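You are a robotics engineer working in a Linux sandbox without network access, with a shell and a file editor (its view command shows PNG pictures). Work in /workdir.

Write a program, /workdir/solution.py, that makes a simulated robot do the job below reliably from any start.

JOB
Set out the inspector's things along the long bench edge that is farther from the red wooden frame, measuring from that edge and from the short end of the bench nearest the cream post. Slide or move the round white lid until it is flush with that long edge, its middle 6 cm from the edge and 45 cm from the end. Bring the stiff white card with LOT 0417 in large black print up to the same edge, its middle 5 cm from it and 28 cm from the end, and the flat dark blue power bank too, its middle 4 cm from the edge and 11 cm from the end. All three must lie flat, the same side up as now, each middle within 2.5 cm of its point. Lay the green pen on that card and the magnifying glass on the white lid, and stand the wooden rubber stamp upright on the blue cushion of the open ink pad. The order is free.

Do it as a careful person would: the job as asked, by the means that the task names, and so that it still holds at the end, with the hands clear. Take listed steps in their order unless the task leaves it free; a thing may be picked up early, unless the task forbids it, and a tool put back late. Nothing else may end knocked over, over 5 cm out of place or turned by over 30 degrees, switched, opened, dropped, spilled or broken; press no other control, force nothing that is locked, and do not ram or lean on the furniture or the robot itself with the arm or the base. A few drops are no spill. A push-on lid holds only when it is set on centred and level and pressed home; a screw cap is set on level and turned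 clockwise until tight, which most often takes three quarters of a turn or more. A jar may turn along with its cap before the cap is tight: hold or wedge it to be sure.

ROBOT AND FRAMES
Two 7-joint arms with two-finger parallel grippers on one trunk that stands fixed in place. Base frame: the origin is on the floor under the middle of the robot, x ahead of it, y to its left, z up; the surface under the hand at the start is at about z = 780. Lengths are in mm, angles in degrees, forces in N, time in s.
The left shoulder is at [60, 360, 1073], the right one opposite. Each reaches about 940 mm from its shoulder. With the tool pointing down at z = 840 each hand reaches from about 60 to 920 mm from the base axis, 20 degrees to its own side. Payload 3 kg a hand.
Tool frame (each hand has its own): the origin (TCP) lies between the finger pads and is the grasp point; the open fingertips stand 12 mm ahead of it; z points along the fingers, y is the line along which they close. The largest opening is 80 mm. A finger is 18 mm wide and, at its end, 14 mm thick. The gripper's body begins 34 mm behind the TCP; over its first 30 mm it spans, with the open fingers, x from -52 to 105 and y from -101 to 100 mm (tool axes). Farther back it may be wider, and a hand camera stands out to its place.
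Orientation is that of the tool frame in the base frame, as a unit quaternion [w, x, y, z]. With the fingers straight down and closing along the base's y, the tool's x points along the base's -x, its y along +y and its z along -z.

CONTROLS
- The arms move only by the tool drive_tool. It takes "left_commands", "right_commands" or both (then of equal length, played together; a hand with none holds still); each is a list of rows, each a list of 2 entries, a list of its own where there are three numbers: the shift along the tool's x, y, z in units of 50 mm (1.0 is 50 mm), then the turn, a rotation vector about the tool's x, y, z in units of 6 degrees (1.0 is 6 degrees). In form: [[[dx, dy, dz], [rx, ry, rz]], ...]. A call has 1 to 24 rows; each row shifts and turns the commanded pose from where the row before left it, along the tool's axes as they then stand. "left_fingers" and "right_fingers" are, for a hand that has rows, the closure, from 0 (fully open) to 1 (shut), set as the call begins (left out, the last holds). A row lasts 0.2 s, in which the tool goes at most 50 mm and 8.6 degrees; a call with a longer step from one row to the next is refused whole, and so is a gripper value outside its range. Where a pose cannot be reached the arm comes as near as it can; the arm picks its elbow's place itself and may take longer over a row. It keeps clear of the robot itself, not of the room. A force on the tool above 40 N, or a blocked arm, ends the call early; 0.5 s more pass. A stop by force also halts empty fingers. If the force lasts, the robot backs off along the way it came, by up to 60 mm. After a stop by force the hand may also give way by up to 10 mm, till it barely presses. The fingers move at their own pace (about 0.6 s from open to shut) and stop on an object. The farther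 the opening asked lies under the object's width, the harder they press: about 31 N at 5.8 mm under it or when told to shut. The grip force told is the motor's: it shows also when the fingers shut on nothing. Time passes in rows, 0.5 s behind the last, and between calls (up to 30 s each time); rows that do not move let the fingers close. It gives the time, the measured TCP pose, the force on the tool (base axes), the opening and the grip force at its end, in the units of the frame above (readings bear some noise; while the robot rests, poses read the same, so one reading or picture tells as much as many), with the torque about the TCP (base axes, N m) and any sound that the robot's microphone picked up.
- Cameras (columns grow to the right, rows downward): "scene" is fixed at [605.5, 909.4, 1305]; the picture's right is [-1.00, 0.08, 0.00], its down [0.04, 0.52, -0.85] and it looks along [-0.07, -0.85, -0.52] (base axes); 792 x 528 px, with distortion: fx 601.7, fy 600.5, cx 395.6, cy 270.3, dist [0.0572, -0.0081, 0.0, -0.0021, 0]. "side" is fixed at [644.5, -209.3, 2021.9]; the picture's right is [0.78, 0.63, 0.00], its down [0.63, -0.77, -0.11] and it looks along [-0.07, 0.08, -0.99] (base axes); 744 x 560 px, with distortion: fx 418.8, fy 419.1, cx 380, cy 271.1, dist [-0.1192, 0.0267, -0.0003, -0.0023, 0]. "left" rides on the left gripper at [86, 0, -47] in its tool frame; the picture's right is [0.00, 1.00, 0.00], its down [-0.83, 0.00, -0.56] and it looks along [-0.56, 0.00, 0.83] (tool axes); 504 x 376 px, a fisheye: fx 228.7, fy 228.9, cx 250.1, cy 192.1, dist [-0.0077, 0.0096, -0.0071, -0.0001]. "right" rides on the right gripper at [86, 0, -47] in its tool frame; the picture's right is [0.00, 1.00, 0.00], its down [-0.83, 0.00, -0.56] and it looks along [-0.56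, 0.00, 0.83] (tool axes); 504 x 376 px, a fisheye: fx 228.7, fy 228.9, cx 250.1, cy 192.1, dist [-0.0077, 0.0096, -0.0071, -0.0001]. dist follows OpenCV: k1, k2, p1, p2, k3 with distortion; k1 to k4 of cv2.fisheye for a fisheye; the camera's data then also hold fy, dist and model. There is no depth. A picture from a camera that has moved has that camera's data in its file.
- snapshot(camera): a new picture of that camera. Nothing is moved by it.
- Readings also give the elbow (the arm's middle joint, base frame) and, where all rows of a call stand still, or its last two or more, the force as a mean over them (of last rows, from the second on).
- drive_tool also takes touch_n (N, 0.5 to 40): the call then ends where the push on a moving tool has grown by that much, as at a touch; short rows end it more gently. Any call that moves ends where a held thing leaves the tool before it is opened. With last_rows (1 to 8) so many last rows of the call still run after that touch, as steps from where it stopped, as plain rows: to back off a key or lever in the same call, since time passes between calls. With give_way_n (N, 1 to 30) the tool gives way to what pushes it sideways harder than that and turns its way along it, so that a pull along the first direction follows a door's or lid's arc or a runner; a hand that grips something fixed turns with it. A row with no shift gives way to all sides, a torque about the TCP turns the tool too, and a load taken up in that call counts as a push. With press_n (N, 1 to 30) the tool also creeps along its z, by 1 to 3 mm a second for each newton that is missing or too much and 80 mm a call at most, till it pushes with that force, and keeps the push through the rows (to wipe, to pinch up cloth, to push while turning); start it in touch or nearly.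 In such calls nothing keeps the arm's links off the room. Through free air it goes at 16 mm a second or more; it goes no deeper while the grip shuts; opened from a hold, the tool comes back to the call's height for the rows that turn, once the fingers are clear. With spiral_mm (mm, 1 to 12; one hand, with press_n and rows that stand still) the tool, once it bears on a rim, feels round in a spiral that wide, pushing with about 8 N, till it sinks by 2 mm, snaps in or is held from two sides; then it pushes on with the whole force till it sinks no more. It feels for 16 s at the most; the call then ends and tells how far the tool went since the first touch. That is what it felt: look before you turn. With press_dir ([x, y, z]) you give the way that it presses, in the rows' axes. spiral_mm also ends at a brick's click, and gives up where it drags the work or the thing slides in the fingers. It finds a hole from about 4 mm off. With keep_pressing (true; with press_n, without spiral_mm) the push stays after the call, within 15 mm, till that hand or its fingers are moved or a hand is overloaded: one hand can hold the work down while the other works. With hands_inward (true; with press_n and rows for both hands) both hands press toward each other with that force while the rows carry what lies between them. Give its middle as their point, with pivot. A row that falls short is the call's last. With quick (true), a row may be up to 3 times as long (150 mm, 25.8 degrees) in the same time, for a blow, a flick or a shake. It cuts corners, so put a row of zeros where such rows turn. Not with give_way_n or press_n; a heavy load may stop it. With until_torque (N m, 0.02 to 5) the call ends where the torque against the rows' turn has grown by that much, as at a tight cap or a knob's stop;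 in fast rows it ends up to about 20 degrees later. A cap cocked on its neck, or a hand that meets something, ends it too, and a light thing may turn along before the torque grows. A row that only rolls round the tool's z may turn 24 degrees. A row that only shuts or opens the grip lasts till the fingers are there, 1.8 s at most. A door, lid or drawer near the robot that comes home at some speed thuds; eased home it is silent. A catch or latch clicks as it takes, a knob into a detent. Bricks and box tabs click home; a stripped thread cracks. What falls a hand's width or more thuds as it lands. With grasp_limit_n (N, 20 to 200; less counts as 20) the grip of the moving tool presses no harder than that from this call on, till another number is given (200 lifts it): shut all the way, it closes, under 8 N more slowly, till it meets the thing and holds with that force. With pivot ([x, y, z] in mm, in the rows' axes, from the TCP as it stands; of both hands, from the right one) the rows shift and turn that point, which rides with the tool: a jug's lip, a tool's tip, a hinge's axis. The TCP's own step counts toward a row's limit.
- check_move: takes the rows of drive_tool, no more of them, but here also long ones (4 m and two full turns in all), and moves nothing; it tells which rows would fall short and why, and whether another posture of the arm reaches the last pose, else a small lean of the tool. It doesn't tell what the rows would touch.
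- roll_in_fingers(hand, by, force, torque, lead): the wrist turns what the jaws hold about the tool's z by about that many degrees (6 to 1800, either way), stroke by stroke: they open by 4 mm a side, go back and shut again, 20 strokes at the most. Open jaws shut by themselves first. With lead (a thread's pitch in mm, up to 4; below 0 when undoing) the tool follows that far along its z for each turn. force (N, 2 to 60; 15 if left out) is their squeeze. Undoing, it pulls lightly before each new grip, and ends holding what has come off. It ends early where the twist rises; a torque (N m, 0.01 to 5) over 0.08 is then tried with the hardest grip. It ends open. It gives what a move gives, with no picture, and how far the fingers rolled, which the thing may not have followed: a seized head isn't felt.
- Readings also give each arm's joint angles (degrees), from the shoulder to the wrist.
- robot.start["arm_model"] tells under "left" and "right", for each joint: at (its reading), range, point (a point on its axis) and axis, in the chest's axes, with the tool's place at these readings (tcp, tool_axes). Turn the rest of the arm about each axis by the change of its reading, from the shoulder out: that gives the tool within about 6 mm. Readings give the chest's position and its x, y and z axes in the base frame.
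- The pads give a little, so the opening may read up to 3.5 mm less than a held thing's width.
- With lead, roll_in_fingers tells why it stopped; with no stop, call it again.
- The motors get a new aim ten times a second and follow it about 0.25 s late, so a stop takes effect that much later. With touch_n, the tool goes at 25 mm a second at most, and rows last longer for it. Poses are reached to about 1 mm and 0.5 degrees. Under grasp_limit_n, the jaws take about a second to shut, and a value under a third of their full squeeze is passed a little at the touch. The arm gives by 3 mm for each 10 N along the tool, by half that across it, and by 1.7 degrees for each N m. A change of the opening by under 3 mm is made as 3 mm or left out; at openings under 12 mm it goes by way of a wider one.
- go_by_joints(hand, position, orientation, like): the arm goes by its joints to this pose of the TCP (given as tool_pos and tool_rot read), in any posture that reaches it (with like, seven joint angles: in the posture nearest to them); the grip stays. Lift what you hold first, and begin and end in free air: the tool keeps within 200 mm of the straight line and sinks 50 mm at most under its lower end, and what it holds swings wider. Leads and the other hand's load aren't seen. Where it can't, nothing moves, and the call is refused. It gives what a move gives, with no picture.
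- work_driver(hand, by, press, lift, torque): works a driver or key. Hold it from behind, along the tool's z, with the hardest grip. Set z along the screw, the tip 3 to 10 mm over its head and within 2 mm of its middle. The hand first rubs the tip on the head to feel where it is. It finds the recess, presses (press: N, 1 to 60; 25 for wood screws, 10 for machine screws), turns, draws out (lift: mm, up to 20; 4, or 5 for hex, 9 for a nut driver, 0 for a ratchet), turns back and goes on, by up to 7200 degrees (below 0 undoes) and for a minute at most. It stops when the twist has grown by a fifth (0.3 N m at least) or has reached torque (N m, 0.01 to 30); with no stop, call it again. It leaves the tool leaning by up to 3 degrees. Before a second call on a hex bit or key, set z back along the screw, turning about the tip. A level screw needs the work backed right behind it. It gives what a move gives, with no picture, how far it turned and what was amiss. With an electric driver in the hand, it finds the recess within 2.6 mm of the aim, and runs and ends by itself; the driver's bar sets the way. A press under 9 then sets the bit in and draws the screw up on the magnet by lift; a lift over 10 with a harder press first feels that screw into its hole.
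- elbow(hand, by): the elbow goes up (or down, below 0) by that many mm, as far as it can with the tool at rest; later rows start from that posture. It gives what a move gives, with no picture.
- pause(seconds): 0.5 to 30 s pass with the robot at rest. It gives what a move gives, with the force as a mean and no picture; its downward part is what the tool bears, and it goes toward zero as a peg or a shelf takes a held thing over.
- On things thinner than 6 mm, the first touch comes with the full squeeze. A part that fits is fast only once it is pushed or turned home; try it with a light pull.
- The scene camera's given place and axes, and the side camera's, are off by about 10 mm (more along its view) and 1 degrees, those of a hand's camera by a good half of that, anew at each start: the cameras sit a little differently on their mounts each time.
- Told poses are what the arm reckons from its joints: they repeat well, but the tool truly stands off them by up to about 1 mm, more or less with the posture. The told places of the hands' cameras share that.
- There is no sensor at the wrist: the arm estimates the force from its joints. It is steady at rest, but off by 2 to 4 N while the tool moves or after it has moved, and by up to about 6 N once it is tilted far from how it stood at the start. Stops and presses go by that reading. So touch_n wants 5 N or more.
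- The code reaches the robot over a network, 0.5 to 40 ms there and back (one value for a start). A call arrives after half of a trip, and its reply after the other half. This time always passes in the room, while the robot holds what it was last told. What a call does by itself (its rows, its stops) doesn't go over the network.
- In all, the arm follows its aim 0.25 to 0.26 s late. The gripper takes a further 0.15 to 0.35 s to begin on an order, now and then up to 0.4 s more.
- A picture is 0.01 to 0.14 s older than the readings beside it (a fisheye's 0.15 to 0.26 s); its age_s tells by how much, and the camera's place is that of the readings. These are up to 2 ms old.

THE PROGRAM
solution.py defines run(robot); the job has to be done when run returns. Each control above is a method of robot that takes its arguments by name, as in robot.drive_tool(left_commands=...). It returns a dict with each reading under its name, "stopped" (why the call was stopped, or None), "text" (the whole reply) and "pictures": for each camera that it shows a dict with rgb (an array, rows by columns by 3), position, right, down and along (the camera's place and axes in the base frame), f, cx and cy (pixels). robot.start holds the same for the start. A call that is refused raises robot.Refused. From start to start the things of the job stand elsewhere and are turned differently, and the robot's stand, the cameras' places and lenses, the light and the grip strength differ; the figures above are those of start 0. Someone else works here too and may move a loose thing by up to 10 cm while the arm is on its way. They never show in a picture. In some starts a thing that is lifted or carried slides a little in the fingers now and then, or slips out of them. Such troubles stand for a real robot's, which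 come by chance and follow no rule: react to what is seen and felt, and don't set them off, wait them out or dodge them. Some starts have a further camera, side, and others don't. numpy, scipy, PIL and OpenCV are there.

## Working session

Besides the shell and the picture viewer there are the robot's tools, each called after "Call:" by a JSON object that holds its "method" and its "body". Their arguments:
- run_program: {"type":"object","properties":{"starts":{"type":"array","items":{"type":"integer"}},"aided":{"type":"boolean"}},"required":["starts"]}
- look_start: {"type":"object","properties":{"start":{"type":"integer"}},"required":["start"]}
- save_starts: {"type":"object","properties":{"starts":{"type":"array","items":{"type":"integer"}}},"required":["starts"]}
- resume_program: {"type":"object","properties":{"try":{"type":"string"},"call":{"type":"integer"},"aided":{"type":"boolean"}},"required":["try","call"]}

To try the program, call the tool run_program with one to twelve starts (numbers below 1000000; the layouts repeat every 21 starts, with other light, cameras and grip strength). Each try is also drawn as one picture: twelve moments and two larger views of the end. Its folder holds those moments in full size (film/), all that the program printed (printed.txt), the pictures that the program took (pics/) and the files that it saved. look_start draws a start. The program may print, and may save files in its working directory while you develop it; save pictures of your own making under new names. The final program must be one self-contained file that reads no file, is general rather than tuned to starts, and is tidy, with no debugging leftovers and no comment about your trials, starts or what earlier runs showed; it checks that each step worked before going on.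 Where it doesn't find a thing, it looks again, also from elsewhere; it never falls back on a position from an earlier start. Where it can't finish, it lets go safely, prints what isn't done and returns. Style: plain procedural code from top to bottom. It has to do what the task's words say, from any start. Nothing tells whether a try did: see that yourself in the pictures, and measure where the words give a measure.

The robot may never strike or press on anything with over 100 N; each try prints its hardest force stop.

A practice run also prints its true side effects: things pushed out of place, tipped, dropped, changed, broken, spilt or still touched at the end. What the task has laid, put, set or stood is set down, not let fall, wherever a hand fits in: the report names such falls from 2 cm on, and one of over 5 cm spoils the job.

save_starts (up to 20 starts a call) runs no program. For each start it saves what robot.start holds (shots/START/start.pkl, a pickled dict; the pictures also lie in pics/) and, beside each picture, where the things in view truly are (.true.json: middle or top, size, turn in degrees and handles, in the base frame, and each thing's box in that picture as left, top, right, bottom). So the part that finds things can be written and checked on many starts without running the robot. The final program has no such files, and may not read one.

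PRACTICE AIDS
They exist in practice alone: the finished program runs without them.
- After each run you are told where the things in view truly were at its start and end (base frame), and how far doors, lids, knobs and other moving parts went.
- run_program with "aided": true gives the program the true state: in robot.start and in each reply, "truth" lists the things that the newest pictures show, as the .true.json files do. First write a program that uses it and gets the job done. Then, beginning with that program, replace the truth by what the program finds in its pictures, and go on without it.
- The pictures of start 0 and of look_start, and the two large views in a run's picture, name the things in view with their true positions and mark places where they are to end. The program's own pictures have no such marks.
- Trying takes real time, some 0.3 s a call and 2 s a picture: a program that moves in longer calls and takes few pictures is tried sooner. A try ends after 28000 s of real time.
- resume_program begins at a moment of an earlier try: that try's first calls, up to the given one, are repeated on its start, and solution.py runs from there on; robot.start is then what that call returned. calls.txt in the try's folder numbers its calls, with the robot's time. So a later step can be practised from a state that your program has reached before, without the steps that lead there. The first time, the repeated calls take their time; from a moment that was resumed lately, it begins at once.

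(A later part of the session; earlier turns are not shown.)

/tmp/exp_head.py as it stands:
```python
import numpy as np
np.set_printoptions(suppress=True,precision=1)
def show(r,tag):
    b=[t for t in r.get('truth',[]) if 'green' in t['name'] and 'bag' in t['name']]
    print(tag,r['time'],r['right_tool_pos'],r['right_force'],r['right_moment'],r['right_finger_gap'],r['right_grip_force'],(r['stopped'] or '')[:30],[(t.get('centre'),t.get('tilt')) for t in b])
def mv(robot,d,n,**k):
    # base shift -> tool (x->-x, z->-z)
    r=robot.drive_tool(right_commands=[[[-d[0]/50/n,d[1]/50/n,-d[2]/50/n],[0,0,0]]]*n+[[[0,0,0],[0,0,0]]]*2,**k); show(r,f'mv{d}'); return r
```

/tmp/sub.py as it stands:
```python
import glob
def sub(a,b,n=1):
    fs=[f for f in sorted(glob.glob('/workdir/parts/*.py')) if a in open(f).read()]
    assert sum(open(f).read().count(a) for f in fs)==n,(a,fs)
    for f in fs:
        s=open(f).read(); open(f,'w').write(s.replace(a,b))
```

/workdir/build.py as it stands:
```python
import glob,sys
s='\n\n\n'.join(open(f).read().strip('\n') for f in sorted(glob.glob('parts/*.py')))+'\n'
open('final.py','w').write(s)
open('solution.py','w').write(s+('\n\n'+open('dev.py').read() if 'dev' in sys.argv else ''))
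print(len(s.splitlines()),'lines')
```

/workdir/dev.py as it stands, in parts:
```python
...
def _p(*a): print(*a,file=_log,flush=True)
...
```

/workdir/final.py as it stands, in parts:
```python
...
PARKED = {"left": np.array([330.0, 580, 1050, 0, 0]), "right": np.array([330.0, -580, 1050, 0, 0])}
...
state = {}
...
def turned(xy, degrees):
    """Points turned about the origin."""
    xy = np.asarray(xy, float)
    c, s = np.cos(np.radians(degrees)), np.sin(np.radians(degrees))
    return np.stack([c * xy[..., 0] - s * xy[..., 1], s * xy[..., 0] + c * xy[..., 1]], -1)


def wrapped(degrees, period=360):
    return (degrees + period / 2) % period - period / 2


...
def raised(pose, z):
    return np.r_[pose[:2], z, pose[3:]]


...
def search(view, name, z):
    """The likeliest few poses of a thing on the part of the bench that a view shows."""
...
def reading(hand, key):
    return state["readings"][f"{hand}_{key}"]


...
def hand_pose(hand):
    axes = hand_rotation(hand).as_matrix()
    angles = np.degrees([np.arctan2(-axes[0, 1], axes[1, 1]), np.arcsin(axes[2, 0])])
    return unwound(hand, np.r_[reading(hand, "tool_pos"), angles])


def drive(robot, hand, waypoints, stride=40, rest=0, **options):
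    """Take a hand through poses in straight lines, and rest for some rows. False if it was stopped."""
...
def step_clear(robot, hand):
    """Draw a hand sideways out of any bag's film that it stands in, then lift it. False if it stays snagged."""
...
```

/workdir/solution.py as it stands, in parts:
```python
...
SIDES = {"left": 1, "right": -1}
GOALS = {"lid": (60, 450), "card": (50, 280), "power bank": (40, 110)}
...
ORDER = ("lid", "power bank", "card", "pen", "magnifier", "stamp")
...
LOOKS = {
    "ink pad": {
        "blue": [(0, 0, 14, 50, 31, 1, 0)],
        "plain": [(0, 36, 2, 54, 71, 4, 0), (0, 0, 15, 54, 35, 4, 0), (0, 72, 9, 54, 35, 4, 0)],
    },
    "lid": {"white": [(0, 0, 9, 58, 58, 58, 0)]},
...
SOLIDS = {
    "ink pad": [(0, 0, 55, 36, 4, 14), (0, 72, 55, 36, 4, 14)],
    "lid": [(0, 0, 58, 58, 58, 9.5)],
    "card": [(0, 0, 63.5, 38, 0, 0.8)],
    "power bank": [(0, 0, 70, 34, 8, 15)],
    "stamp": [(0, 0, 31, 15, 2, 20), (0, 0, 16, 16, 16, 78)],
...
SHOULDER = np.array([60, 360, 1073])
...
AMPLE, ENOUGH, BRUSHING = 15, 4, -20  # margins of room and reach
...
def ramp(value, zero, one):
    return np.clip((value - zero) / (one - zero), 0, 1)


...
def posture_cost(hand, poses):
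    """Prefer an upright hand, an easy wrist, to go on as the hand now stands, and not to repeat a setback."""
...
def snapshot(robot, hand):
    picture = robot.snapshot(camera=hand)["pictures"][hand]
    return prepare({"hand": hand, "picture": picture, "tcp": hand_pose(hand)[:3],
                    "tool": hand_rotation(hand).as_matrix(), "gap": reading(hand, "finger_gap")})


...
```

```bash
cd /workdir && cat final.py - > solution.py <<'E'

def run(robot):
    state.update({"readings": robot.start, "working": None})
    out=open('log.txt','w')
    def lid():
        for t in state['readings'].get('truth',[]):
            if t['name']=='lid': state['lid']=np.array(t['centre'][:2])
        return state['lid']
    home=np.array([450,85.]); hand='left'; lid()
    step_clear(robot,'right'); drive(robot,'right',[PARKED['right']]); step_clear(robot,'left')
    drive(robot,hand,[np.r_[lid(),900,0,0]])
    def stroke(e,L,mode,yaw=0,tilt=0,log=True):
        p=lid().copy()
        h=789.5+12*np.cos(np.radians(tilt))+9*abs(np.sin(np.radians(tilt)))
        a=np.r_[p-0.4*L*e,h,yaw,tilt]; b=np.r_[p+0.6*L*e,h,yaw,tilt]
        drive(robot,hand,[raised(hand_pose(hand),835),raised(a,835),raised(a,h+7)],20,rest=2,left_fingers=1)
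        drive(robot,hand,[raised(a,h-6)],1.2,touch_n=5)
        t=hand_pose(hand)[2]
        ok=drive(robot,hand,[raised(a,t-mode[1]),raised(b,t-mode[1])],mode[2])
        if log: print((mode,tilt,round(t-h,0)*0),0,round(np.degrees(np.arctan2(e[1],e[0]))),int(ok),round((lid()-p)@e/L,2),np.round(reading(hand,'force')).tolist(),round(t-h,1),sep='|',file=out,flush=True)
    def recentre():
        for _ in range(4):
            leg=home-lid(); d=np.linalg.norm(leg)
            if d<20 or leg@turned((1,0),-35)>0: return
            stroke(leg/d,min(d*1.5,60),('d',3,2.5),log=False)
    for rep in range(2):
      for tilt in (15,25,35,45):
        for ang in (0,-35,-70,-100,30,60):
            recentre()
            stroke(turned((1,0),ang),40,('d',3,2.5),ang,tilt)
    drive(robot,hand,[raised(hand_pose(hand),950)])
E
cat > sl.py <<'E'
import collections,sys,glob
for fn in glob.glob(f'runs/{sys.argv[1]}_*/log.txt'):
  R=collections.OrderedDict()
  for l in open(fn):
    m,yaw,ang,ok,f,F,dz=l.strip().split('|'); R.setdefault((m.replace('-0.0','0.0'),yaw),[]).append(f"{ang}:{f}{'' if ok=='1' else 'X'}(z{eval(F)[2]:.0f})")
  for k,v in R.items(): print(k,' '.join(v))
E
```

```text
(no output)
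```

Call:
{"method": "run_program", "body": {"starts": [91], "aided": true}}

```text
start 91: the program ran to its end; ended at 579 s after 196 calls; force stops 0; side effects: none; picture: runs/032_start91/film.png
truly, at the start (base frame, mm): lid middle [550.0, 90.0, 785.0], turned 90.0 degrees; bare bench strip top [480.0, -120.0, 780.0], turned 90.0 degrees; inspection card middle [427.0, 337.0, 780.0], turned 90.0 degrees; power bank middle [574.0, 307.0, 787.0], turned 90.0 degrees; pen middle [402.0, -103.0, 785.0], turned -139.0 degrees; magnifying glass middle [435.0, -369.0, 789.0], turned -124.0 degrees; rubber stamp middle [565.0, -235.0, 819.0], turned -79.0 degrees; ink pad top [537.0, -21.0, 794.0], turned 177.0 degrees; ink pad middle [535.0, -57.0, 788.0], turned 177.0 degrees; green-slip bag middle [685.0, -53.0, 895.0], turned 90.0 degrees; steel bowl middle [730.0, -260.0, 809.0], turned 90.0 degrees; rejected pin middle [716.0, -260.0, 788.0], turned 84.0 degrees; blue-slip bag middle [685.0, 111.0, 910.0], turned 90.0 degrees; rejected pin middle [730.0, -258.0, 788.0], turned -85.0 degrees; rejected pin middle [744.0, -263.0, 788.0], turned 98.0 degrees; black desk fan plug middle [844.0, 255.0, 915.0], turned 90.0 degrees
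truly, at the end (base frame, mm): lid middle [471.0, 87.0, 785.0], turned 93.0 degrees; bare bench strip top [480.0, -120.0, 780.0], turned 90.0 degrees; inspection card middle [427.0, 337.0, 780.0], turned 90.0 degrees; power bank middle [574.0, 307.0, 787.0], turned 90.0 degrees; pen middle [402.0, -103.0, 785.0], turned -139.0 degrees; magnifying glass middle [435.0, -369.0, 789.0], turned -124.0 degrees; rubber stamp middle [565.0, -235.0, 819.0], turned -79.0 degrees; ink pad top [538.0, -24.0, 794.0], turned 178.0 degrees; blue-slip bag middle [672.0, 110.0, 906.0]; ink pad middle [537.0, -60.0, 788.0], turned 178.0 degrees; green-slip bag middle [672.0, -53.0, 892.0]; stud bag middle [467.0, -897.0, 880.0], turned 90.0 degrees; black desk fan plug middle [844.0, 255.0, 915.0], turned 90.0 degrees; collar bag middle [667.0, -699.0, 815.0], turned 90.0 degrees; black desk fan cord middle [875.0, 253.0, 813.0]; blue rag middle [679.0, -721.0, 813.0], its own corners [[742.0, -817.0, 783.0], [767.0, -658.0, 781.0], [630.0, -631.0, 796.0], [592.0, -778.0, 782.0]], 68% lying open
```

```bash
cd /workdir && python3 sl.py 032
```

```text
("(('d', 3, 2.5), 15, np.float64(0.0))", '0') 0:0.2(z13) -35:0.16(z15) -70:0.17(z12) -100:0.16(z11) 30:0.2(z12) 60:0.18(z11) 0:0.18(z15) -35:0.39(z14) -70:0.17(z14) -100:0.23(z15) 30:0.39(z11) 60:0.2(z12)
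("(('d', 3, 2.5), 25, np.float64(0.0))", '0') 0:0.18(z10) -35:0.11(z8) -70:0.19(z10) -100:0.15(z9) 30:0.12(z9) 60:0.18(z8) 0:0.32(z10) -35:0.16(z13) -70:0.16(z8) -100:0.28(z10) 30:0.33(z8) 60:0.2(z10)
("(('d', 3, 2.5), 35, np.float64(0.0))", '0') 0:0.1(z10) -35:0.16(z9) -70:0.13(z10) -100:0.15(z8) 30:0.11(z10) 60:0.17(z8) 0:0.1(z10) -35:0.19(z11) -70:0.13(z10) -100:0.13(z10) 30:0.15(z10) 60:0.17(z8)
("(('d', 3, 2.5), 45, np.float64(0.0))", '0') 0:0.15(z8) -35:0.1(z9) -70:0.13(z9) -100:0.18(z9) 30:0.17(z9) 60:0.13(z9) 0:0.1(z11) -35:0.18(z11) -70:0.08(z10) -100:0.13(z10) 30:0.13(z8) 60:0.17(z8)
```

```bash
cd /workdir && cat > ss.py <<'E'
import re,glob,numpy as np,collections,sys
num=lambda s:np.array([float(x) for x in re.findall(r'-?\d+\.?\d*',s)])
rows=[]
for f in sorted(sum((glob.glob(f'runs/{p}*/dev.txt') for p in sys.argv[1:]),[])):
    L=open(f).read().split('\n'); plan=None
    for i,l in enumerate(L):
        if l.startswith('PLAN'): plan=l
        if 'TOUCH' in l and "'touch_n': 5" in l and plan and plan.split()[1] in('lid','card'):
            m=re.search(r' ([lr]) n\d+ \{.*?\} \[(.*?)\]',l); h=m[1]; a=num(m[2]); stop=False; b=None; t0=t1=None
            for k in L[i+1:i+8]:
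                if 'TRUE '+plan.split()[1] in k:
                    q=re.findall(r'\[(.*?)\]',k); t0=num(q[0]) if t0 is None else t0; t1=num(q[1]); continue
                m=re.search(r' [lr]  ?n\d+ +\[(.*?)\]',k)
                if not m: continue
                p=num(m[1])
                if p[2]>a[2]+10: break
                b=p; stop|='STOP' in k
            if b is None: continue
            q=re.findall(r'\[(.*?)\]',plan); d=(num(q[2])-num(q[0]))*[1,-1]
            az=np.degrees(np.arctan2(a[1]-(360 if h=='l' else -360),a[0]-60)); ang=abs((np.degrees(np.arctan2(d[1],d[0]))-az+180)%360-180)
            Ls=np.linalg.norm(b[:2]-a[:2]); fol=0 if t0 is None else np.linalg.norm(t1[:2]-t0[:2])/max(Ls,1)
            rows.append((plan.split()[1],h,ang,stop,fol,np.linalg.norm(d),f))
for n in('lid','card'):
    for lo in range(0,180,15):
        r=[x for x in rows if x[0]==n and lo<=x[2]<lo+15]
        if r: print(n,lo,'n',len(r),'right',sum(x[1]=='r' for x in r),'stops',sum(x[3] for x in r),'follow',np.percentile([x[4] for x in r],(10,50,90)).round(2),'len',np.mean([x[5] for x in r]).round())
E
python3 ss.py 01[5-9] 020 021 025
```

```text
lid 90 n 5 right 0 stops 1 follow [0.31 0.4  0.5 ] len 24.0
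lid 105 n 18 right 0 stops 1 follow [0.32 0.53 0.68] len 40.0
lid 120 n 82 right 0 stops 0 follow [0.36 0.55 0.75] len 59.0
lid 135 n 108 right 0 stops 0 follow [0.34 0.58 0.75] len 73.0
lid 150 n 13 right 0 stops 0 follow [0.44 0.69 0.76] len 64.0
lid 165 n 1 right 0 stops 0 follow [0.75 0.75 0.75] len 48.0
card 75 n 16 right 0 stops 0 follow [0.8  0.87 0.92] len 77.0
card 90 n 23 right 0 stops 0 follow [0.78 0.87 0.92] len 121.0
card 105 n 38 right 0 stops 1 follow [0.71 0.84 0.9 ] len 84.0
card 120 n 18 right 0 stops 0 follow [0.69 0.79 0.9 ] len 67.0
card 135 n 16 right 0 stops 0 follow [0.71 0.82 0.84] len 65.0
card 150 n 14 right 0 stops 0 follow [0.67 0.78 0.82] len 50.0
card 165 n 11 right 0 stops 0 follow [0.67 0.72 0.83] len 32.0
```

```bash
cd /workdir && cat final.py - > solution.py <<'E'

def run(robot):
    state.update({"readings": robot.start, "working": None})
    out=open('log.txt','w')
    def at(n):
        for t in state['readings'].get('truth',[]):
            if t['name']==n: state[n]=np.array(t['centre'][:2])
        return state[n]
    hand='left'; at('lid'); at('inspection card')
    step_clear(robot,'right'); drive(robot,'right',[PARKED['right']]); step_clear(robot,'left')
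    def stroke(n,e,L,tilt=0,log=True,touch=20):
        p=at(n).copy(); ang=np.degrees(np.arctan2(e[1],e[0])); yaw=ang if tilt else 0
        h=(789.5 if n=='lid' else 780.8)+12*np.cos(np.radians(tilt))+9*abs(np.sin(np.radians(tilt)))
        a=np.r_[p-0.4*L*e,h,yaw,tilt]; b=np.r_[p+0.6*L*e,h,yaw,tilt]
        drive(robot,hand,[raised(hand_pose(hand),835),raised(a,835),raised(a,h+7)],20,rest=2,left_fingers=1)
        drive(robot,hand,[raised(a,h-6)],1.2,touch_n=5)
        t=hand_pose(hand)[2]
        ok=drive(robot,hand,[raised(a,t-3),raised(b,t-3)],2.5,touch_n=touch)
        az=np.degrees(np.arctan2(p[1]-360,p[0]-60))
        if log: print((n,tilt,touch),0,round(wrapped(ang-az)),int(ok),round((at(n)-p)@e/L,2),np.round(reading(hand,'force')).tolist(),round(t-h,1),sep='|',file=out,flush=True)
    def recentre(n,home):
        for _ in range(3):
            leg=home-at(n); d=np.linalg.norm(leg)
            if d<15 or (n=='lid' and leg@turned((1,0),-35)>0): return
            stroke(n,leg/d,min(d*1.2,60),log=False,tilt=8 if leg[0]>5 else 0)
    for n,home,az in (('inspection card',np.array([425,300.]),-10),('lid',np.array([450,85.]),-35)):
      drive(robot,hand,[raised(hand_pose(hand),900),np.r_[at(n),900,0,0]]); recentre(n,home)
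      for rep in range(2):
        for tilt in (0,4,8,12):
          for off in (0,-40,40,-80,80,-105,105)+((130,-130,180) if tilt==0 else ()):
            recentre(n,home)
            stroke(n,turned((1,0),az+off),36,tilt)
    drive(robot,hand,[raised(hand_pose(hand),950)])
E
```

```text
(no output)
```

Call:
{"method": "run_program", "body": {"starts": [91], "aided": true}}

```text
start 91: the program ran to its end; ended at 1657 s after 606 calls; force stops 8, the hardest at 40 N; side effects: none; picture: runs/033_start91/film.png
truly, at the start (base frame, mm): lid middle [550.0, 90.0, 785.0], turned 90.0 degrees; bare bench strip top [480.0, -120.0, 780.0], turned 90.0 degrees; inspection card middle [427.0, 337.0, 780.0], turned 90.0 degrees; power bank middle [574.0, 307.0, 787.0], turned 90.0 degrees; pen middle [402.0, -103.0, 785.0], turned -139.0 degrees; magnifying glass middle [435.0, -369.0, 789.0], turned -124.0 degrees; rubber stamp middle [565.0, -235.0, 819.0], turned -79.0 degrees; ink pad top [537.0, -21.0, 794.0], turned 177.0 degrees; ink pad middle [535.0, -57.0, 788.0], turned 177.0 degrees; green-slip bag middle [685.0, -53.0, 895.0], turned 90.0 degrees; steel bowl middle [730.0, -260.0, 809.0], turned 90.0 degrees; rejected pin middle [716.0, -260.0, 788.0], turned 84.0 degrees; blue-slip bag middle [685.0, 111.0, 910.0], turned 90.0 degrees; rejected pin middle [730.0, -258.0, 788.0], turned -85.0 degrees; rejected pin middle [744.0, -263.0, 788.0], turned 98.0 degrees; black desk fan plug middle [844.0, 255.0, 915.0], turned 90.0 degrees
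truly, at the end (base frame, mm): lid middle [380.0, 125.0, 785.0], turned 88.0 degrees; bare bench strip top [480.0, -120.0, 780.0], turned 90.0 degrees; inspection card middle [423.0, 316.0, 780.0], turned 90.0 degrees; power bank middle [574.0, 307.0, 787.0], turned 90.0 degrees; pen middle [402.0, -103.0, 785.0], turned -139.0 degrees; magnifying glass middle [435.0, -369.0, 789.0], turned -124.0 degrees; rubber stamp middle [565.0, -235.0, 819.0], turned -79.0 degrees; ink pad top [537.0, -21.0, 794.0], turned 177.0 degrees; ink pad middle [535.0, -57.0, 788.0], turned 177.0 degrees; blue-slip bag middle [685.0, 111.0, 910.0], turned 90.0 degrees; green-slip bag middle [685.0, -53.0, 895.0], turned 90.0 degrees; stud bag middle [467.0, -897.0, 880.0], turned 90.0 degrees; collar bag middle [667.0, -699.0, 815.0], turned 90.0 degrees; blue rag middle [679.0, -721.0, 813.0], its own corners [[742.0, -817.0, 783.0], [767.0, -658.0, 781.0], [630.0, -631.0, 796.0], [592.0, -778.0, 782.0]], 68% lying open
```

```bash
cd /workdir && python3 sl.py 033
```

```text
("('inspection card', 0, 20)", '0') -1:0.11X(z6) -41:0.23X(z2) 40:0.06X(z2) -81:0.75(z9) 79:0.87(z9) -106:0.75(z9) 105:0.69(z8) 129:0.67(z7) -131:0.67(z6) 180:0.61(z8) -1:0.25X(z7) -41:0.86(z10) 40:0.16X(z7) -80:0.86(z9) 80:0.84(z10) -106:0.77(z8) 104:0.78(z9) 129:0.73(z8) -131:0.71(z8) -179:0.7(z8)
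("('inspection card', 4, 20)", '0') -1:0.11X(z4) -41:0.08X(z7) 40:0.36X(z3) -81:0.78(z6) 80:0.78(z8) -106:0.72(z8) 105:0.8(z9) 1:0.36X(z5) -40:0.26X(z7) 41:0.41X(z6) -80:0.69(z8) 79:0.76(z10) -106:0.77(z10) 105:0.7(z10)
("('inspection card', 8, 20)", '0') -1:0.09X(z8) -41:0.76(z14) 40:0.77(z9) -81:0.72(z10) 79:0.71(z10) -106:0.75(z13) 105:0.69(z13) -1:0.31X(z5) -41:0.16X(z6) 40:0.67(z12) -81:0.75(z13) 80:0.69X(z3) -106:0.63(z13) 105:0.69(z12)
("('inspection card', 12, 20)", '0') -1:0.62X(z5) -41:0.67(z11) 40:0.53(z9) -81:0.58(z9) 79:0.61(z10) -106:0.82(z9) 105:0.53(z9) -1:0.09X(z9) -40:0.46(z10) 40:0.74(z12) -81:0.58(z10) 80:0.48(z9) -106:0.62(z10) 105:0.53(z11)
("('lid', 0, 20)", '0') 0:0.0X(z4) -40:0.03X(z8) 40:0.08X(z3) -80:0.47(z10) 81:0.35(z11) -105:0.27(z10) 106:0.72(z8) 129:0.61(z8) -133:0.24X(z1) 178:0.46(z6) 0:0.0X(z2) -40:0.03X(z9) 40:0.0X(z1) -80:0.17X(z3) 80:0.1X(z2) -105:0.3(z12) 106:0.22X(z9) 130:0.61(z8) -132:0.46(z8) 180:0.56(z8)
("('lid', 4, 20)", '0') -2:0.0X(z2) -42:0.03X(z2) 38:0.03X(z8) -82:0.09X(z4) 78:0.37(z9) -108:0.51X(z6) 104:0.23X(z6) 0:-0.02X(z1) -40:0.03X(z5) 40:0.03X(z8) -80:0.04X(z3) 80:0.04X(z8) -105:0.08X(z9) 105:0.1X(z7)
("('lid', 8, 20)", '0') -2:0.02X(z8) -42:0.03X(z3) 38:0.0X(z7) -82:0.24X(z2) 79:0.04X(z3) -106:0.3(z12) 105:0.35X(z2) 0:0.0X(z7) -40:0.0X(z2) 40:0.03X(z9) -80:0.25(z10) 81:0.18X(z2) -105:0.3X(z3) 106:0.15X(z4)
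("('lid', 12, 20)", '0') -1:0.02X(z2) -41:0.03X(z3) 39:0.11X(z3) -82:0.19(z12) 79:0.04X(z2) -106:0.16(z10) 105:0.06X(z2) 1:0.02X(z6) -39:0.03X(z2) 41:0.03X(z8) -79:0.04X(z6) 81:0.04X(z4) -104:0.3(z11) 107:0.15X(z2)
```

```bash
cd /workdir && cat > /tmp/e.py <<'E'
from sub import sub
sub('''def wrist_roll(hand, poses):
    """How far the arm's last joint is from the middle of its range."""
    azimuth = np.degrees(np.arctan2(poses[..., 1] - SHOULDER[1] * SIDES[hand], poses[..., 0] - SHOULDER[0]))
    return poses[..., 3] - azimuth + 45 * SIDES[hand]
''','''def tip_depth(tilt):
    """How far the fingertips are below the TCP."""
    return 12 * np.cos(np.radians(tilt)) + 9 * np.abs(np.sin(np.radians(tilt)))


def azimuth(hand, poses):
    return np.degrees(np.arctan2(poses[..., 1] - SHOULDER[1] * SIDES[hand], poses[..., 0] - SHOULDER[0]))


def wrist_roll(hand, poses):
    """How far the arm's last joint is from the middle of its range."""
    return poses[..., 3] - azimuth(hand, poses) + 45 * SIDES[hand]
''')
sub('''        height = tips + 12 * np.cos(np.radians(tilt)) + 9 * np.abs(np.sin(np.radians(tilt)))
''','')
sub('''at[..., 2] + height, at[..., 3] + turn, tilt]))''','''at[..., 2] + tips + tip_depth(tilt), at[..., 3] + turn, tilt]))''')
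sub('''    """Plan one stroke with the shut fingers on top of a thing, which follows them only in part."""
''','''    """Plan one stroke with the shut fingers on top of a thing, which follows them only in part.

    Upright fingers dig in on a stroke away from their shoulder, so there they trail, or the other hand works.
    """
''')
sub('''    options = []
    for hand, share, yaw in product(SIDES, (1, 0.5, 0), range(0, 360, 30)):
''','''    heading, top = np.degrees(np.arctan2(leg[1], leg[0])), pose[2] + SOLIDS[name][0][5]
    postures = [(yaw, 0) for yaw in range(0, 360, 30)] + [(heading, 22)]
    options = []
    for hand, share, (yaw, tilt) in product(SIDES, (1, 0.5, 0), postures):
''')
sub('''(*(pose[:2] + (t - behind) * leg / distance), pose[2] + SOLIDS[name][0][5] + 12, yaw, 0)''',
'''(*(pose[:2] + (t - behind) * leg / distance), top + tip_depth(tilt), yaw, tilt)''')
sub('''        options.append({
            "cost": 2 * max(AMPLE - margin, 0) + 4 * (1 - share) + posture_cost(hand, poses)[0],
''','''        digging = 5 if tilt else 20 * ramp(abs(wrapped(heading - azimuth(hand, pose))), *DIGGING[name])
        options.append({
            "cost": 2 * max(AMPLE - margin, 0) + 4 * (1 - share) + digging + posture_cost(hand, poses)[0],
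''')
sub('''MOST_TRIES = 24
''','''DIGGING = {"lid": (120, 60), "card": (80, 50)}  # angles off straight outward between which digging in grows
MOST_TRIES = 24
''')
E
cd /tmp && python3 e.py && cd /workdir && python3 build.py dev && cat >> solution.py <<'E'

_set_out=set_out
def set_out(robot):
    global ORDER
    order=ORDER; ORDER=('lid','card','power bank')
    GOALS.update({'lid':(30,440),'card':(25,265)}); _set_out(robot)
    _p('==== second',state['tries']); state['tries']=dict.fromkeys(LOOKS,0); ORDER=order
    GOALS.update({'lid':(60,450),'card':(50,280)}); _set_out(robot)
E
```

```text
1195 lines
```

Call:
{"method": "run_program", "body": {"starts": [95,84,85], "aided": true}}

```text
start 95: the program ran to its end; ended at 22 s after 11 calls; force stops 0; side effects: done bag was pushed out of place; done bag is still touched; picture: runs/034_start95/film.png
truly, at the start (base frame, mm): lid middle [550.0, 90.0, 785.0], turned 90.0 degrees; bare bench strip top [480.0, -120.0, 780.0], turned 90.0 degrees; inspection card middle [408.0, 389.0, 780.0], turned 90.0 degrees; power bank middle [540.0, 429.0, 787.0], turned 90.0 degrees; pen middle [363.0, -121.0, 785.0], turned -89.0 degrees; magnifying glass middle [466.0, -241.0, 789.0], turned -92.0 degrees; rubber stamp middle [615.0, -347.0, 819.0], turned -81.0 degrees; ink pad top [490.0, -42.0, 794.0], turned -94.0 degrees; green-slip bag middle [673.0, -52.0, 892.0]; steel bowl middle [730.0, -260.0, 809.0], turned 90.0 degrees; rejected pin middle [716.0, -260.0, 788.0], turned 84.0 degrees; rejected pin middle [730.0, -258.0, 788.0], turned -85.0 degrees; ink pad middle [526.0, -45.0, 788.0], turned -94.0 degrees; rejected pin middle [744.0, -263.0, 788.0], turned 98.0 degrees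; blue-slip bag middle [685.0, 111.0, 910.0], turned 90.0 degrees; black phone middle [951.0, -84.0, 811.0], turned 29.0 degrees
truly, at the end (base frame, mm): lid middle [550.0, 90.0, 785.0], turned 90.0 degrees; bare bench strip top [480.0, -120.0, 780.0], turned 90.0 degrees; inspection card middle [408.0, 389.0, 780.0], turned 90.0 degrees; power bank middle [540.0, 429.0, 787.0], turned 90.0 degrees; pen middle [363.0, -121.0, 785.0], turned -89.0 degrees; magnifying glass middle [450.0, -278.0, 789.0], turned -106.0 degrees; rubber stamp middle [615.0, -347.0, 819.0], turned -81.0 degrees; ink pad top [489.0, -42.0, 794.0], turned -95.0 degrees; green-slip bag middle [515.0, -258.0, 895.0]; steel bowl middle [730.0, -260.0, 809.0], turned 90.0 degrees; rejected pin middle [716.0, -260.0, 788.0], turned 84.0 degrees; rejected pin middle [730.0, -258.0, 788.0], turned -85.0 degrees; rejected pin middle [744.0, -263.0, 788.0], turned 98.0 degrees; large pin bag middle [774.0, -459.0, 910.0], turned 90.0 degrees; ink pad middle [525.0, -45.0, 788.0], turned -95.0 degrees; white rag middle [739.0, -633.0, 796.0], its own corners [[815.0, -576.0, 781.0], [814.0, -577.0, 783.0], [654.0, -609.0, 815.0], [651.0, -610.0, 807.0]], 39% lying open
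A hand is snagged, and can't be moved without dragging something along.
Not done: lid, power bank, card, pen, magnifier, stamp
calls 11 time 22.3 tries [0, 0, 0, 0, 0, 0, 0, 0] searches 0

start 84: the program ran to its end; ended at 535 s after 272 calls; force stops 0; side effects: none; picture: runs/034_start84/film.png
truly, at the start (base frame, mm): lid middle [750.0, 90.0, 785.0], turned 90.0 degrees; bare bench strip top [680.0, -120.0, 780.0], turned 90.0 degrees; inspection card middle [650.0, 262.0, 780.0], turned 90.0 degrees; power bank middle [792.0, 408.0, 787.0], turned 90.0 degrees; pen middle [605.0, -119.0, 785.0], turned -107.0 degrees; magnifying glass middle [644.0, -377.0, 789.0], turned 65.0 degrees; rubber stamp middle [780.0, -305.0, 819.0], turned -44.0 degrees; ink pad top [786.0, -60.0, 794.0], turned 90.0 degrees; ink pad middle [750.0, -60.0, 788.0], turned 90.0 degrees; green-slip bag middle [885.0, -53.0, 895.0], turned 90.0 degrees; rejected pin middle [916.0, -260.0, 788.0], turned 84.0 degrees; steel bowl middle [930.0, -260.0, 809.0], turned 90.0 degrees; rejected pin middle [930.0, -258.0, 788.0], turned -85.0 degrees; rejected pin middle [944.0, -263.0, 788.0], turned 98.0 degrees; large pin bag middle [974.0, -459.0, 910.0], turned 90.0 degrees
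truly, at the end (base frame, mm): lid middle [610.0, 50.0, 785.0], turned 90.0 degrees; bare bench strip top [680.0, -120.0, 780.0], turned 90.0 degrees; inspection card middle [600.0, 219.0, 780.0], turned 90.0 degrees; power bank middle [593.0, 388.0, 787.0], turned 90.0 degrees; pen middle [601.0, 221.0, 785.0], turned -90.0 degrees; magnifying glass middle [606.0, 44.0, 798.0], turned 60.0 degrees; rubber stamp middle [781.0, -61.0, 833.0], turned -87.0 degrees; ink pad top [786.0, -60.0, 794.0], turned 90.0 degrees
truly, parts that move: fan rotor turns from 0 (shut) to 360 (open) degrees: -0 at the start, -0 to -0 on the way, -0 at the end
All six things are set out.
calls 272 time 534.7 tries [0, 13, 4, 0, 2, 0, 2, 2] searches 0

start 85: the program ran to its end; ended at 650 s after 367 calls; force stops 0; side effects: none; picture: runs/034_start85/film.png
truly, at the start (base frame, mm): lid middle [500.0, 90.0, 785.0], turned 90.0 degrees; bare bench strip top [430.0, -120.0, 780.0], turned 90.0 degrees; inspection card middle [406.0, 334.0, 780.0], turned 90.0 degrees; power bank middle [531.0, 325.0, 787.0], turned 90.0 degrees; pen middle [363.0, -109.0, 785.0], turned 60.0 degrees; magnifying glass middle [373.0, -472.0, 789.0], turned -158.0 degrees; rubber stamp middle [495.0, -321.0, 819.0], turned -148.0 degrees; ink pad top [515.0, -70.0, 794.0], turned 170.0 degrees; ink pad middle [509.0, -106.0, 788.0], turned 170.0 degrees; blue-slip bag middle [635.0, 111.0, 910.0], turned 90.0 degrees; green-slip bag middle [635.0, -53.0, 895.0], turned 90.0 degrees; black desk fan plug middle [794.0, 255.0, 915.0], turned 90.0 degrees; steel bowl middle [680.0, -260.0, 809.0], turned 90.0 degrees; rejected pin middle [666.0, -260.0, 788.0], turned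 84.0 degrees; rejected pin middle [680.0, -258.0, 788.0], turned -85.0 degrees; rejected pin middle [694.0, -263.0, 788.0], turned 98.0 degrees
truly, at the end (base frame, mm): lid middle [358.0, 50.0, 785.0], turned 92.0 degrees; bare bench strip top [430.0, -120.0, 780.0], turned 90.0 degrees; inspection card middle [352.0, 220.0, 780.0], turned 89.0 degrees; power bank middle [340.0, 388.0, 787.0], turned 90.0 degrees; pen middle [353.0, 218.0, 786.0], turned 88.0 degrees; magnifying glass middle [360.0, 61.0, 798.0], turned -105.0 degrees; rubber stamp middle [513.0, -71.0, 833.0], turned 173.0 degrees; ink pad top [515.0, -70.0, 794.0], turned 170.0 degrees; stud bag middle [417.0, -897.0, 880.0], turned 90.0 degrees; collar bag middle [617.0, -699.0, 815.0], turned 90.0 degrees; blue rag middle [629.0, -721.0, 813.0], its own corners [[692.0, -817.0, 783.0], [717.0, -658.0, 781.0], [580.0, -631.0, 796.0], [542.0, -778.0, 782.0]], 68% lying open; white rag middle [689.0, -633.0, 796.0], its own corners [[765.0, -576.0, 781.0], [764.0, -577.0, 783.0], [604.0, -609.0, 815.0], [601.0, -610.0, 807.0]], 39% lying open; large pin bag middle [724.0, -459.0, 910.0], turned 90.0 degrees
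All six things are set out.
calls 367 time 650.0 tries [0, 7, 2, 0, 2, 0, 2, 2] searches 0
```

```bash
cd /workdir && python3 ev.py 034 | cut -c1-400; for s in 95 84 85; do echo $s; grep -E "^PLAN (lid|card)|====|STOP" runs/034_start$s/dev.txt | cut -c1-125 | awk '{$1=$1};1' | sed -n '/====/,$p' | head -40; done
```

```text
84 OK   534.7   [0, 13, 4, 0, 2, 0, 2, 2]   | 
85 OK   650.0   [0, 7, 2, 0, 2, 0, 2, 2]   | 
95 ng something along. Not done: lid, power bank, card, pen, magnifier, stamp   22.3   [0, 0, 0, 0, 0, 0, 0, 0]   | :CLUTTER green-slip bag :CLUTTER green-slip bag :CLUTTER green-slip bag :CLUTTER green-slip bag :CLUTTER green-slip bag :CLUTTER green-slip bag :CLUTTER green-slip bag :CLUTTER green-slip bag :CLUTTER green-slip bag
95
84
==== second {'ink pad': 0, 'lid': 7, 'card': 3, 'power bank': 2, 'stamp': 0, 'fallen stamp': 0, 'magnifier': 0, 'pen': 0}
PLAN lid left m29.2 c9.9 from [ 22.5 435.8] [ 24. -20.9 22. ] to [ 58.2 449.3] [ 24. -20.9 22. ] spot [ 51.8 446.9] 0 0.
PLAN lid right m22.3 c10.8 from [ 22.5 435.8] [ 24. -20.9 22. ] to [ 58.2 449.3] [ 24. -20.9 22. ] spot [ 51.8 446.9] 0
PLAN lid right m22.3 c12.8 from [ 22.5 435.8] [ 24. -20.9 22. ] to [ 58.2 449.3] [ 24. -20.9 22. ] spot [ 51.8 446.9] 0
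PLAN lid left m29.2 c14.4 from [ 22.5 435.8] [ 24. -20.9 22. ] to [ 58.2 449.3] [ 24. -20.9 22. ] spot [ 51.8 446.9] 0 0
PLAN lid left m29.2 c16.4 from [ 22.5 435.8] [ 24. -20.9 22. ] to [ 58.2 449.3] [ 24. -20.9 22. ] spot [ 51.8 446.9] 0 0
PLAN lid right m22.3 c18.8 from [ 22.5 435.8] [ 24. -20.9 22. ] to [ 58.2 449.3] [ 24. -20.9 22. ] spot [ 51.8 446.9] 0
PLAN lid right m22.3 c20.8 from [ 22.5 435.8] [ 24. -20.9 22. ] to [ 58.2 449.3] [ 24. -20.9 22. ] spot [ 51.8 446.9] 0
PLAN lid right m29.2 c21.6 from [ 22.5 435.8] [21.5 30. 0. ] to [ 58.2 449.3] [21.5 30. 0. ] spot [ 51.8 446.9] 0 0.1s
PLAN lid right m29.2 c20.1 from [ 19.4 436.3] [21.5 30. 0. ] to [ 57.9 449.3] [21.5 30. 0. ] spot [ 51.1 447. ] 0 0.1s
PLAN lid left m29.2 c10.5 from [ 54.9 444. ] [ 24. -50.1 22. ] to [ 60.3 450.3] [ 24. -50.1 22. ] spot [ 59.2 449. ] 0 0
PLAN lid left m29.2 c12.5 from [ 54.9 444. ] [ 24. -50.1 22. ] to [ 60.3 450.3] [ 24. -50.1 22. ] spot [ 59.2 449. ] 0 0
PLAN lid right m29.2 c13.0 from [ 54.9 444. ] [21.5 30. 0. ] to [ 60.3 450.3] [21.5 30. 0. ] spot [ 59.2 449. ] 0 0.1s
PLAN lid right m29.2 c9.4 from [ 55.7 444. ] [21.5 30. 0. ] to [ 60.3 450.4] [21.5 30. 0. ] spot [ 59.3 449.1] 0 0.1s
PLAN card left m24.4 c10.5 from [ 18.2 259.5] [ 15.3 -33. 22. ] to [ 48.5 279. ] [ 15.3 -33. 22. ] spot [ 43.1 275.6] 90
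PLAN card left m24.4 c8.5 from [ 17.9 259.6] [ 15.3 -32.7 22. ] to [ 48.5 279. ] [ 15.3 -32.7 22. ] spot [ 43. 275.6] 89
PLAN card left m27.0 c8.6 from [ 37.8 273.1] [ 15.3 -29.7 22. ] to [ 50. 280.] [ 15.3 -29.7 22. ] spot [ 47.6 278.7] 90 0.
PLAN card left m27.0 c8.5 from [ 42.1 275.9] [ 15.3 -27.9 22. ] to [ 50.3 280.2] [ 15.3 -27.9 22. ] spot [ 48.7 279.3] 90
85
==== second {'ink pad': 0, 'lid': 24, 'card': 3, 'power bank': 2, 'stamp': 0, 'fallen stamp': 0, 'magnifier': 0, 'pen': 0}
PLAN lid left m35.7 c10.0 from [ 25.4 438.7] [ 24. -18.2 22. ] to [ 58.4 449.5] [ 24. -18.2 22. ] spot [ 52.5 447.6] 0 0
PLAN lid right m14.6 c11.8 from [ 25.4 438.7] [ 24. -18.2 22. ] to [ 58.4 449.5] [ 24. -18.2 22. ] spot [ 52.5 447.6] 0
PLAN lid right m14.6 c13.8 from [ 25.4 438.7] [ 24. -18.2 22. ] to [ 58.4 449.5] [ 24. -18.2 22. ] spot [ 52.5 447.6] 0
PLAN lid left m35.7 c14.5 from [ 25.4 438.7] [ 24. -18.2 22. ] to [ 58.4 449.5] [ 24. -18.2 22. ] spot [ 52.5 447.6] 0 0
PLAN lid left m35.7 c16.6 from [ 25.4 438.7] [ 24. -18.2 22. ] to [ 58.4 449.5] [ 24. -18.2 22. ] spot [ 52.5 447.6] 0 0
PLAN lid right m38.2 c17.1 from [ 25.4 438.7] [21.5 60. 0. ] to [ 58.4 449.5] [21.5 60. 0. ] spot [ 52.5 447.6] 0 0.1s
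PLAN lid right m38.0 c15.4 from [ 23.7 438.9] [21.5 60. 0. ] to [ 58.3 449.5] [21.5 60. 0. ] spot [ 52.1 447.6] 0 0.0s
PLAN card right m26.7 c0.1 from [ 18.4 261.1] [12.8 60. 0. ] to [ 48.5 279.1] [12.8 60. 0. ] spot [ 43.1 275.9] 89 0.1s
PLAN card right m28.1 c0.1 from [ 19.5 263.9] [12.8 60. 0. ] to [ 48.6 279.3] [12.8 60. 0. ] spot [ 43.4 276.5] 89 0.1s
```

```bash
cd /workdir && grep -E "^PLAN lid|====|STOP" runs/034_start85/dev.txt | cut -c1-95 | awk '{$1=$1};1' | head -25 | tail -22; cut -c1-150 runs/034_start95/dev.txt; grep -n "def in_view" -A14 parts/2_vision.py
```

```text
PLAN lid left m20.4 c0.3 from [ 87.9 433.2] [21.5 0. 0. ] to [ 33.3 439.6] [21.5 0. 0. ]
PLAN lid left m20.0 c0.4 from [ 36. 441.3] [21.5 -0. 0. ] to [ 29.5 439.9] [21.5 -0. 0. ]
PLAN lid left m19.9 c0.4 from [ 35.1 442.2] [21.5 0. 0. ] to [ 29.5 439.8] [21.5 0. 0. ]
PLAN lid left m20.0 c0.4 from [ 35.9 442.4] [21.5 0. 0. ] to [ 29.5 439.8] [21.5 0. 0. ]
PLAN lid left m19.9 c0.4 from [ 35.3 442.7] [21.5 0. 0. ] to [ 29.5 439.7] [21.5 0. 0. ]
PLAN lid left m19.9 c0.4 from [ 35.3 442.5] [21.5 -0. 0. ] to [ 29.5 439.8] [21.5 -0. 0. ]
PLAN lid left m19.9 c0.4 from [ 35.4 442.6] [21.5 -0. 0. ] to [ 29.5 439.8] [21.5 -0. 0. ]
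PLAN lid left m20.0 c0.4 from [ 35.6 442.2] [21.5 -0. 0. ] to [ 29.5 439.8] [21.5 -0. 0. ]
PLAN lid left m19.9 c0.4 from [ 35.2 442.3] [21.5 0. 0. ] to [ 29.5 439.8] [21.5 0. 0. ]
PLAN lid left m20.0 c0.4 from [ 36. 442.] [21.5 0. 0. ] to [ 29.5 439.8] [21.5 0. 0. ] sp
PLAN lid left m20.0 c0.4 from [ 35.5 442.9] [21.5 -0. 0. ] to [ 29.5 439.7] [21.5 -0. 0. ]
PLAN lid left m20.0 c0.4 from [ 35.9 442.3] [21.5 0. 0. ] to [ 29.5 439.8] [21.5 0. 0. ]
PLAN lid left m20.0 c0.4 from [ 35.9 443.1] [21.5 -0. 0. ] to [ 29.6 439.8] [21.5 -0. 0. ]
PLAN lid left m20.0 c0.4 from [ 35.6 441.4] [21.5 0. 0. ] to [ 29.4 439.9] [21.5 0. 0. ]
PLAN lid left m20.0 c0.4 from [ 35.7 442. ] [21.5 0. 0. ] to [ 29.5 439.8] [21.5 0. 0. ]
PLAN lid left m20.0 c0.4 from [ 35.9 441.7] [21.5 0. 0. ] to [ 29.5 439.9] [21.5 0. 0. ]
PLAN lid left m20.0 c0.4 from [ 35.5 443.2] [21.5 0. 0. ] to [ 29.5 439.7] [21.5 0. 0. ]
PLAN lid left m20.0 c0.4 from [ 35.4 443. ] [21.5 -0. 0. ] to [ 29.5 439.7] [21.5 -0. 0. ]
PLAN lid left m20.0 c0.4 from [ 35.5 442.9] [21.5 -0. 0. ] to [ 29.5 439.7] [21.5 -0. 0. ]
PLAN lid left m20.0 c0.4 from [ 35.5 443.1] [21.5 0. 0. ] to [ 29.5 439.7] [21.5 0. 0. ]
PLAN lid left m20.0 c0.4 from [ 36.1 441.9] [21.5 -0. 0. ] to [ 29.5 439.8] [21.5 -0. 0. ]
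==== second {'ink pad': 0, 'lid': 24, 'card': 3, 'power bank': 2, 'stamp': 0, 'fallen stamp': 0
    1 t4 l n15  [ 294.8  422.2 1130.6] F [-0.1 -0.4 -0.6] gap 80.0 q7 -10.9  
    2 t6 l n3 {'touch_n': 8} [ 295.   422.8 1080.2] F [-0.2 -0.5 -0.3] gap 80.0 q7 -11.1  
      CLUTTER green-slip bag [673. -53. 892.   0.] -> [ 605. -130.  899.    0.]
    3 t10 r n15  [ 593.7 -242.5  985.1] F [ 0.8  3.7 -6.3] gap 80.0 q7 13.2  
      CLUTTER green-slip bag [ 605. -130.  899.    0.] -> [ 595. -181.  899.    0.]
    4 t12 r n5 {'touch_n': 8} [ 594.2 -244.4 1007.6] F [-1.1 -0.8 -7.8] gap 79.9 q7 13.3 TOUCH 
      CLUTTER green-slip bag [ 595. -181.  899.    0.] -> [ 591. -182.  892.    0.]
    5 t13 r n3  [ 593.8 -242.4  989.9] F [-2.1 -3.2  2.8] gap 79.4 q7 10.8  
      CLUTTER green-slip bag [ 591. -182.  892.    0.] -> [ 551. -181.  893.    0.]
    6 t15 r n10  [ 514.2 -242.   988.3] F [-0.3 -1.2 -2.4] gap 79.9 q7 14.2  
      CLUTTER green-slip bag [ 551. -181.  893.    0.] -> [ 538. -186.  895.    0.]
    7 t16 r n5 {'touch_n': 8} [ 513.6 -242.1  998.8] F [-0.7 -1.5 -5.9] gap 79.8 q7 15.0 TOUCH 
      CLUTTER green-slip bag [ 538. -186.  895.    0.] -> [ 538. -187.  892.    0.]
    8 t17 r n1  [ 513.4 -242.8  991.3] F [-1.  -1.7 -1.2] gap 79.7 q7 12.9  
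      CLUTTER green-slip bag [ 538. -187.  892.    0.] -> [ 535. -226.  899.    0.]
    9 t20 r n10  [ 514.4 -322.1  990.1] F [ 0.9  3.8 -4.9] gap 80.0 q7 4.5  
      TRUE magnifier [ 466. -241.  789.  -93.    0.] -> [ 450. -278.  789. -106.    1.]
      CLUTTER green-slip bag [ 535. -226.  899.    0.] -> [ 515. -258.  898.    0.]
    10 t21 r n5 {'touch_n': 8} [ 513.8 -322.8 1004. ] F [-2.   0.2 -6.5] gap 80.0 q7 5.2 TOUCH 
      CLUTTER green-slip bag [ 515. -258.  898.    0.] -> [ 515. -258.  895.    0.]
    11 t22 r n2  [ 513.9 -322.7  993.7] F [-2.2 -1.3  1.7] gap 79.8 q7 3.2  
113:def in_view(view, name, pose):
114-    """Whether a thing at this pose and its surroundings would show, and steeply enough."""
115-    shown = from_above(view, 1, footprint_points(name, pose, 10), pose[2] + middle_height(name))
116-    sight = view["origin"] - pose[:3]
117-    return shown.mean() > 0.85 and sight[2] > 0.55 * np.linalg.norm(sight)
118-
119-
120-def doubt(view, pose):
121-    """About how far off a place may be that is measured in this view."""
122-    sight = view["origin"] - pose[:3]
123-    return sight @ sight / sight[2] / 350
124-
125-
126-def fit(view, name, pose):
127-    """Move a thing's outline onto the picture. Gives the pose and the overlap, from 0 to 1."""
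```

```bash
cd /workdir && cat /tmp/exp_head.py - > solution.py <<'E'
def run(robot):
    show(robot.pause(seconds=6),'pause')
    mv(robot,(-70,0,0),14)
    robot.snapshot(camera='right')
    for i in range(2): mv(robot,(0,0,20),3)
E
```

```text
(no output)
```

Call:
{"method": "run_program", "body": {"starts": [95], "aided": true}}

```text
start 95: the program ran to its end; ended at 13 s after 5 calls; force stops 0; side effects: done bag was pushed out of place; done bag is still touched; picture: runs/035_start95/film.png
truly, at the start (base frame, mm): lid middle [550.0, 90.0, 785.0], turned 90.0 degrees; bare bench strip top [480.0, -120.0, 780.0], turned 90.0 degrees; inspection card middle [408.0, 389.0, 780.0], turned 90.0 degrees; power bank middle [540.0, 429.0, 787.0], turned 90.0 degrees; pen middle [363.0, -121.0, 785.0], turned -89.0 degrees; magnifying glass middle [466.0, -241.0, 789.0], turned -92.0 degrees; rubber stamp middle [615.0, -347.0, 819.0], turned -81.0 degrees; ink pad top [490.0, -42.0, 794.0], turned -94.0 degrees; green-slip bag middle [673.0, -52.0, 892.0]; steel bowl middle [730.0, -260.0, 809.0], turned 90.0 degrees; rejected pin middle [716.0, -260.0, 788.0], turned 84.0 degrees; rejected pin middle [730.0, -258.0, 788.0], turned -85.0 degrees; ink pad middle [526.0, -45.0, 788.0], turned -94.0 degrees; rejected pin middle [744.0, -263.0, 788.0], turned 98.0 degrees; blue-slip bag middle [685.0, 111.0, 910.0], turned 90.0 degrees; black phone middle [951.0, -84.0, 811.0], turned 29.0 degrees
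truly, at the end (base frame, mm): lid middle [550.0, 90.0, 785.0], turned 90.0 degrees; bare bench strip top [480.0, -120.0, 780.0], turned 90.0 degrees; inspection card middle [408.0, 389.0, 780.0], turned 90.0 degrees; power bank middle [540.0, 429.0, 787.0], turned 90.0 degrees; pen middle [363.0, -121.0, 785.0], turned -89.0 degrees; magnifying glass middle [466.0, -241.0, 789.0], turned -92.0 degrees; rubber stamp middle [615.0, -347.0, 819.0], turned -81.0 degrees; ink pad top [448.0, -20.0, 794.0], turned -105.0 degrees; green-slip bag middle [583.0, -65.0, 912.0]; ink pad middle [483.0, -30.0, 788.0], turned -105.0 degrees; steel bowl middle [730.0, -260.0, 809.0], turned 90.0 degrees; blue-slip bag middle [685.0, 111.0, 910.0], turned 90.0 degrees; rejected pin middle [716.0, -260.0, 788.0], turned 84.0 degrees; rejected pin middle [730.0, -258.0, 788.0], turned -85.0 degrees; rejected pin middle [744.0, -263.0, 788.0], turned 98.0 degrees; large pin bag middle [774.0, -459.0, 910.0], turned 90.0 degrees
pause 6.6 [643.6, -123.6, 987.4] [-0.1, 0.0, 0.0] [-0.01, -0.02, -0.01] 80.0 0.1  [([673.0, -53.0, 892.0], None)]
mv(-70, 0, 0) 10.3 [574.1, -124.2, 985.1] [-0.6, 1.4, -6.5] [-0.41, -0.02, -0.5] 80.0 0.0  [([627.0, -50.0, 895.0], None)]
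mv(0, 0, 20) 11.8 [573.4, -124.4, 1003.7] [-0.3, -0.6, -9.8] [-0.4, 0.01, -0.35] 80.0 0.0  [([597.0, -63.0, 897.0], None)]
mv(0, 0, 20) 13.3 [573.3, -124.3, 1023.6] [-0.8, 0.5, -14.5] [-0.77, -0.06, -0.38] 80.0 0.0  [([583.0, -65.0, 912.0], None)]
```

```bash
cd /workdir && python3 - <<'E'
import cv2,numpy as np,json,glob
fs=sorted(glob.glob('runs/027_start95/pics/*right.png'))[:3]+sorted(glob.glob('runs/035_start95/pics/*right.png'))[1:]
a=[cv2.resize(cv2.imread(f)[170:376,230:480],(400,330),interpolation=cv2.INTER_CUBIC) for f in fs]
cv2.imwrite('m.png',np.hstack(a))
E
```

```text
(no output)
```

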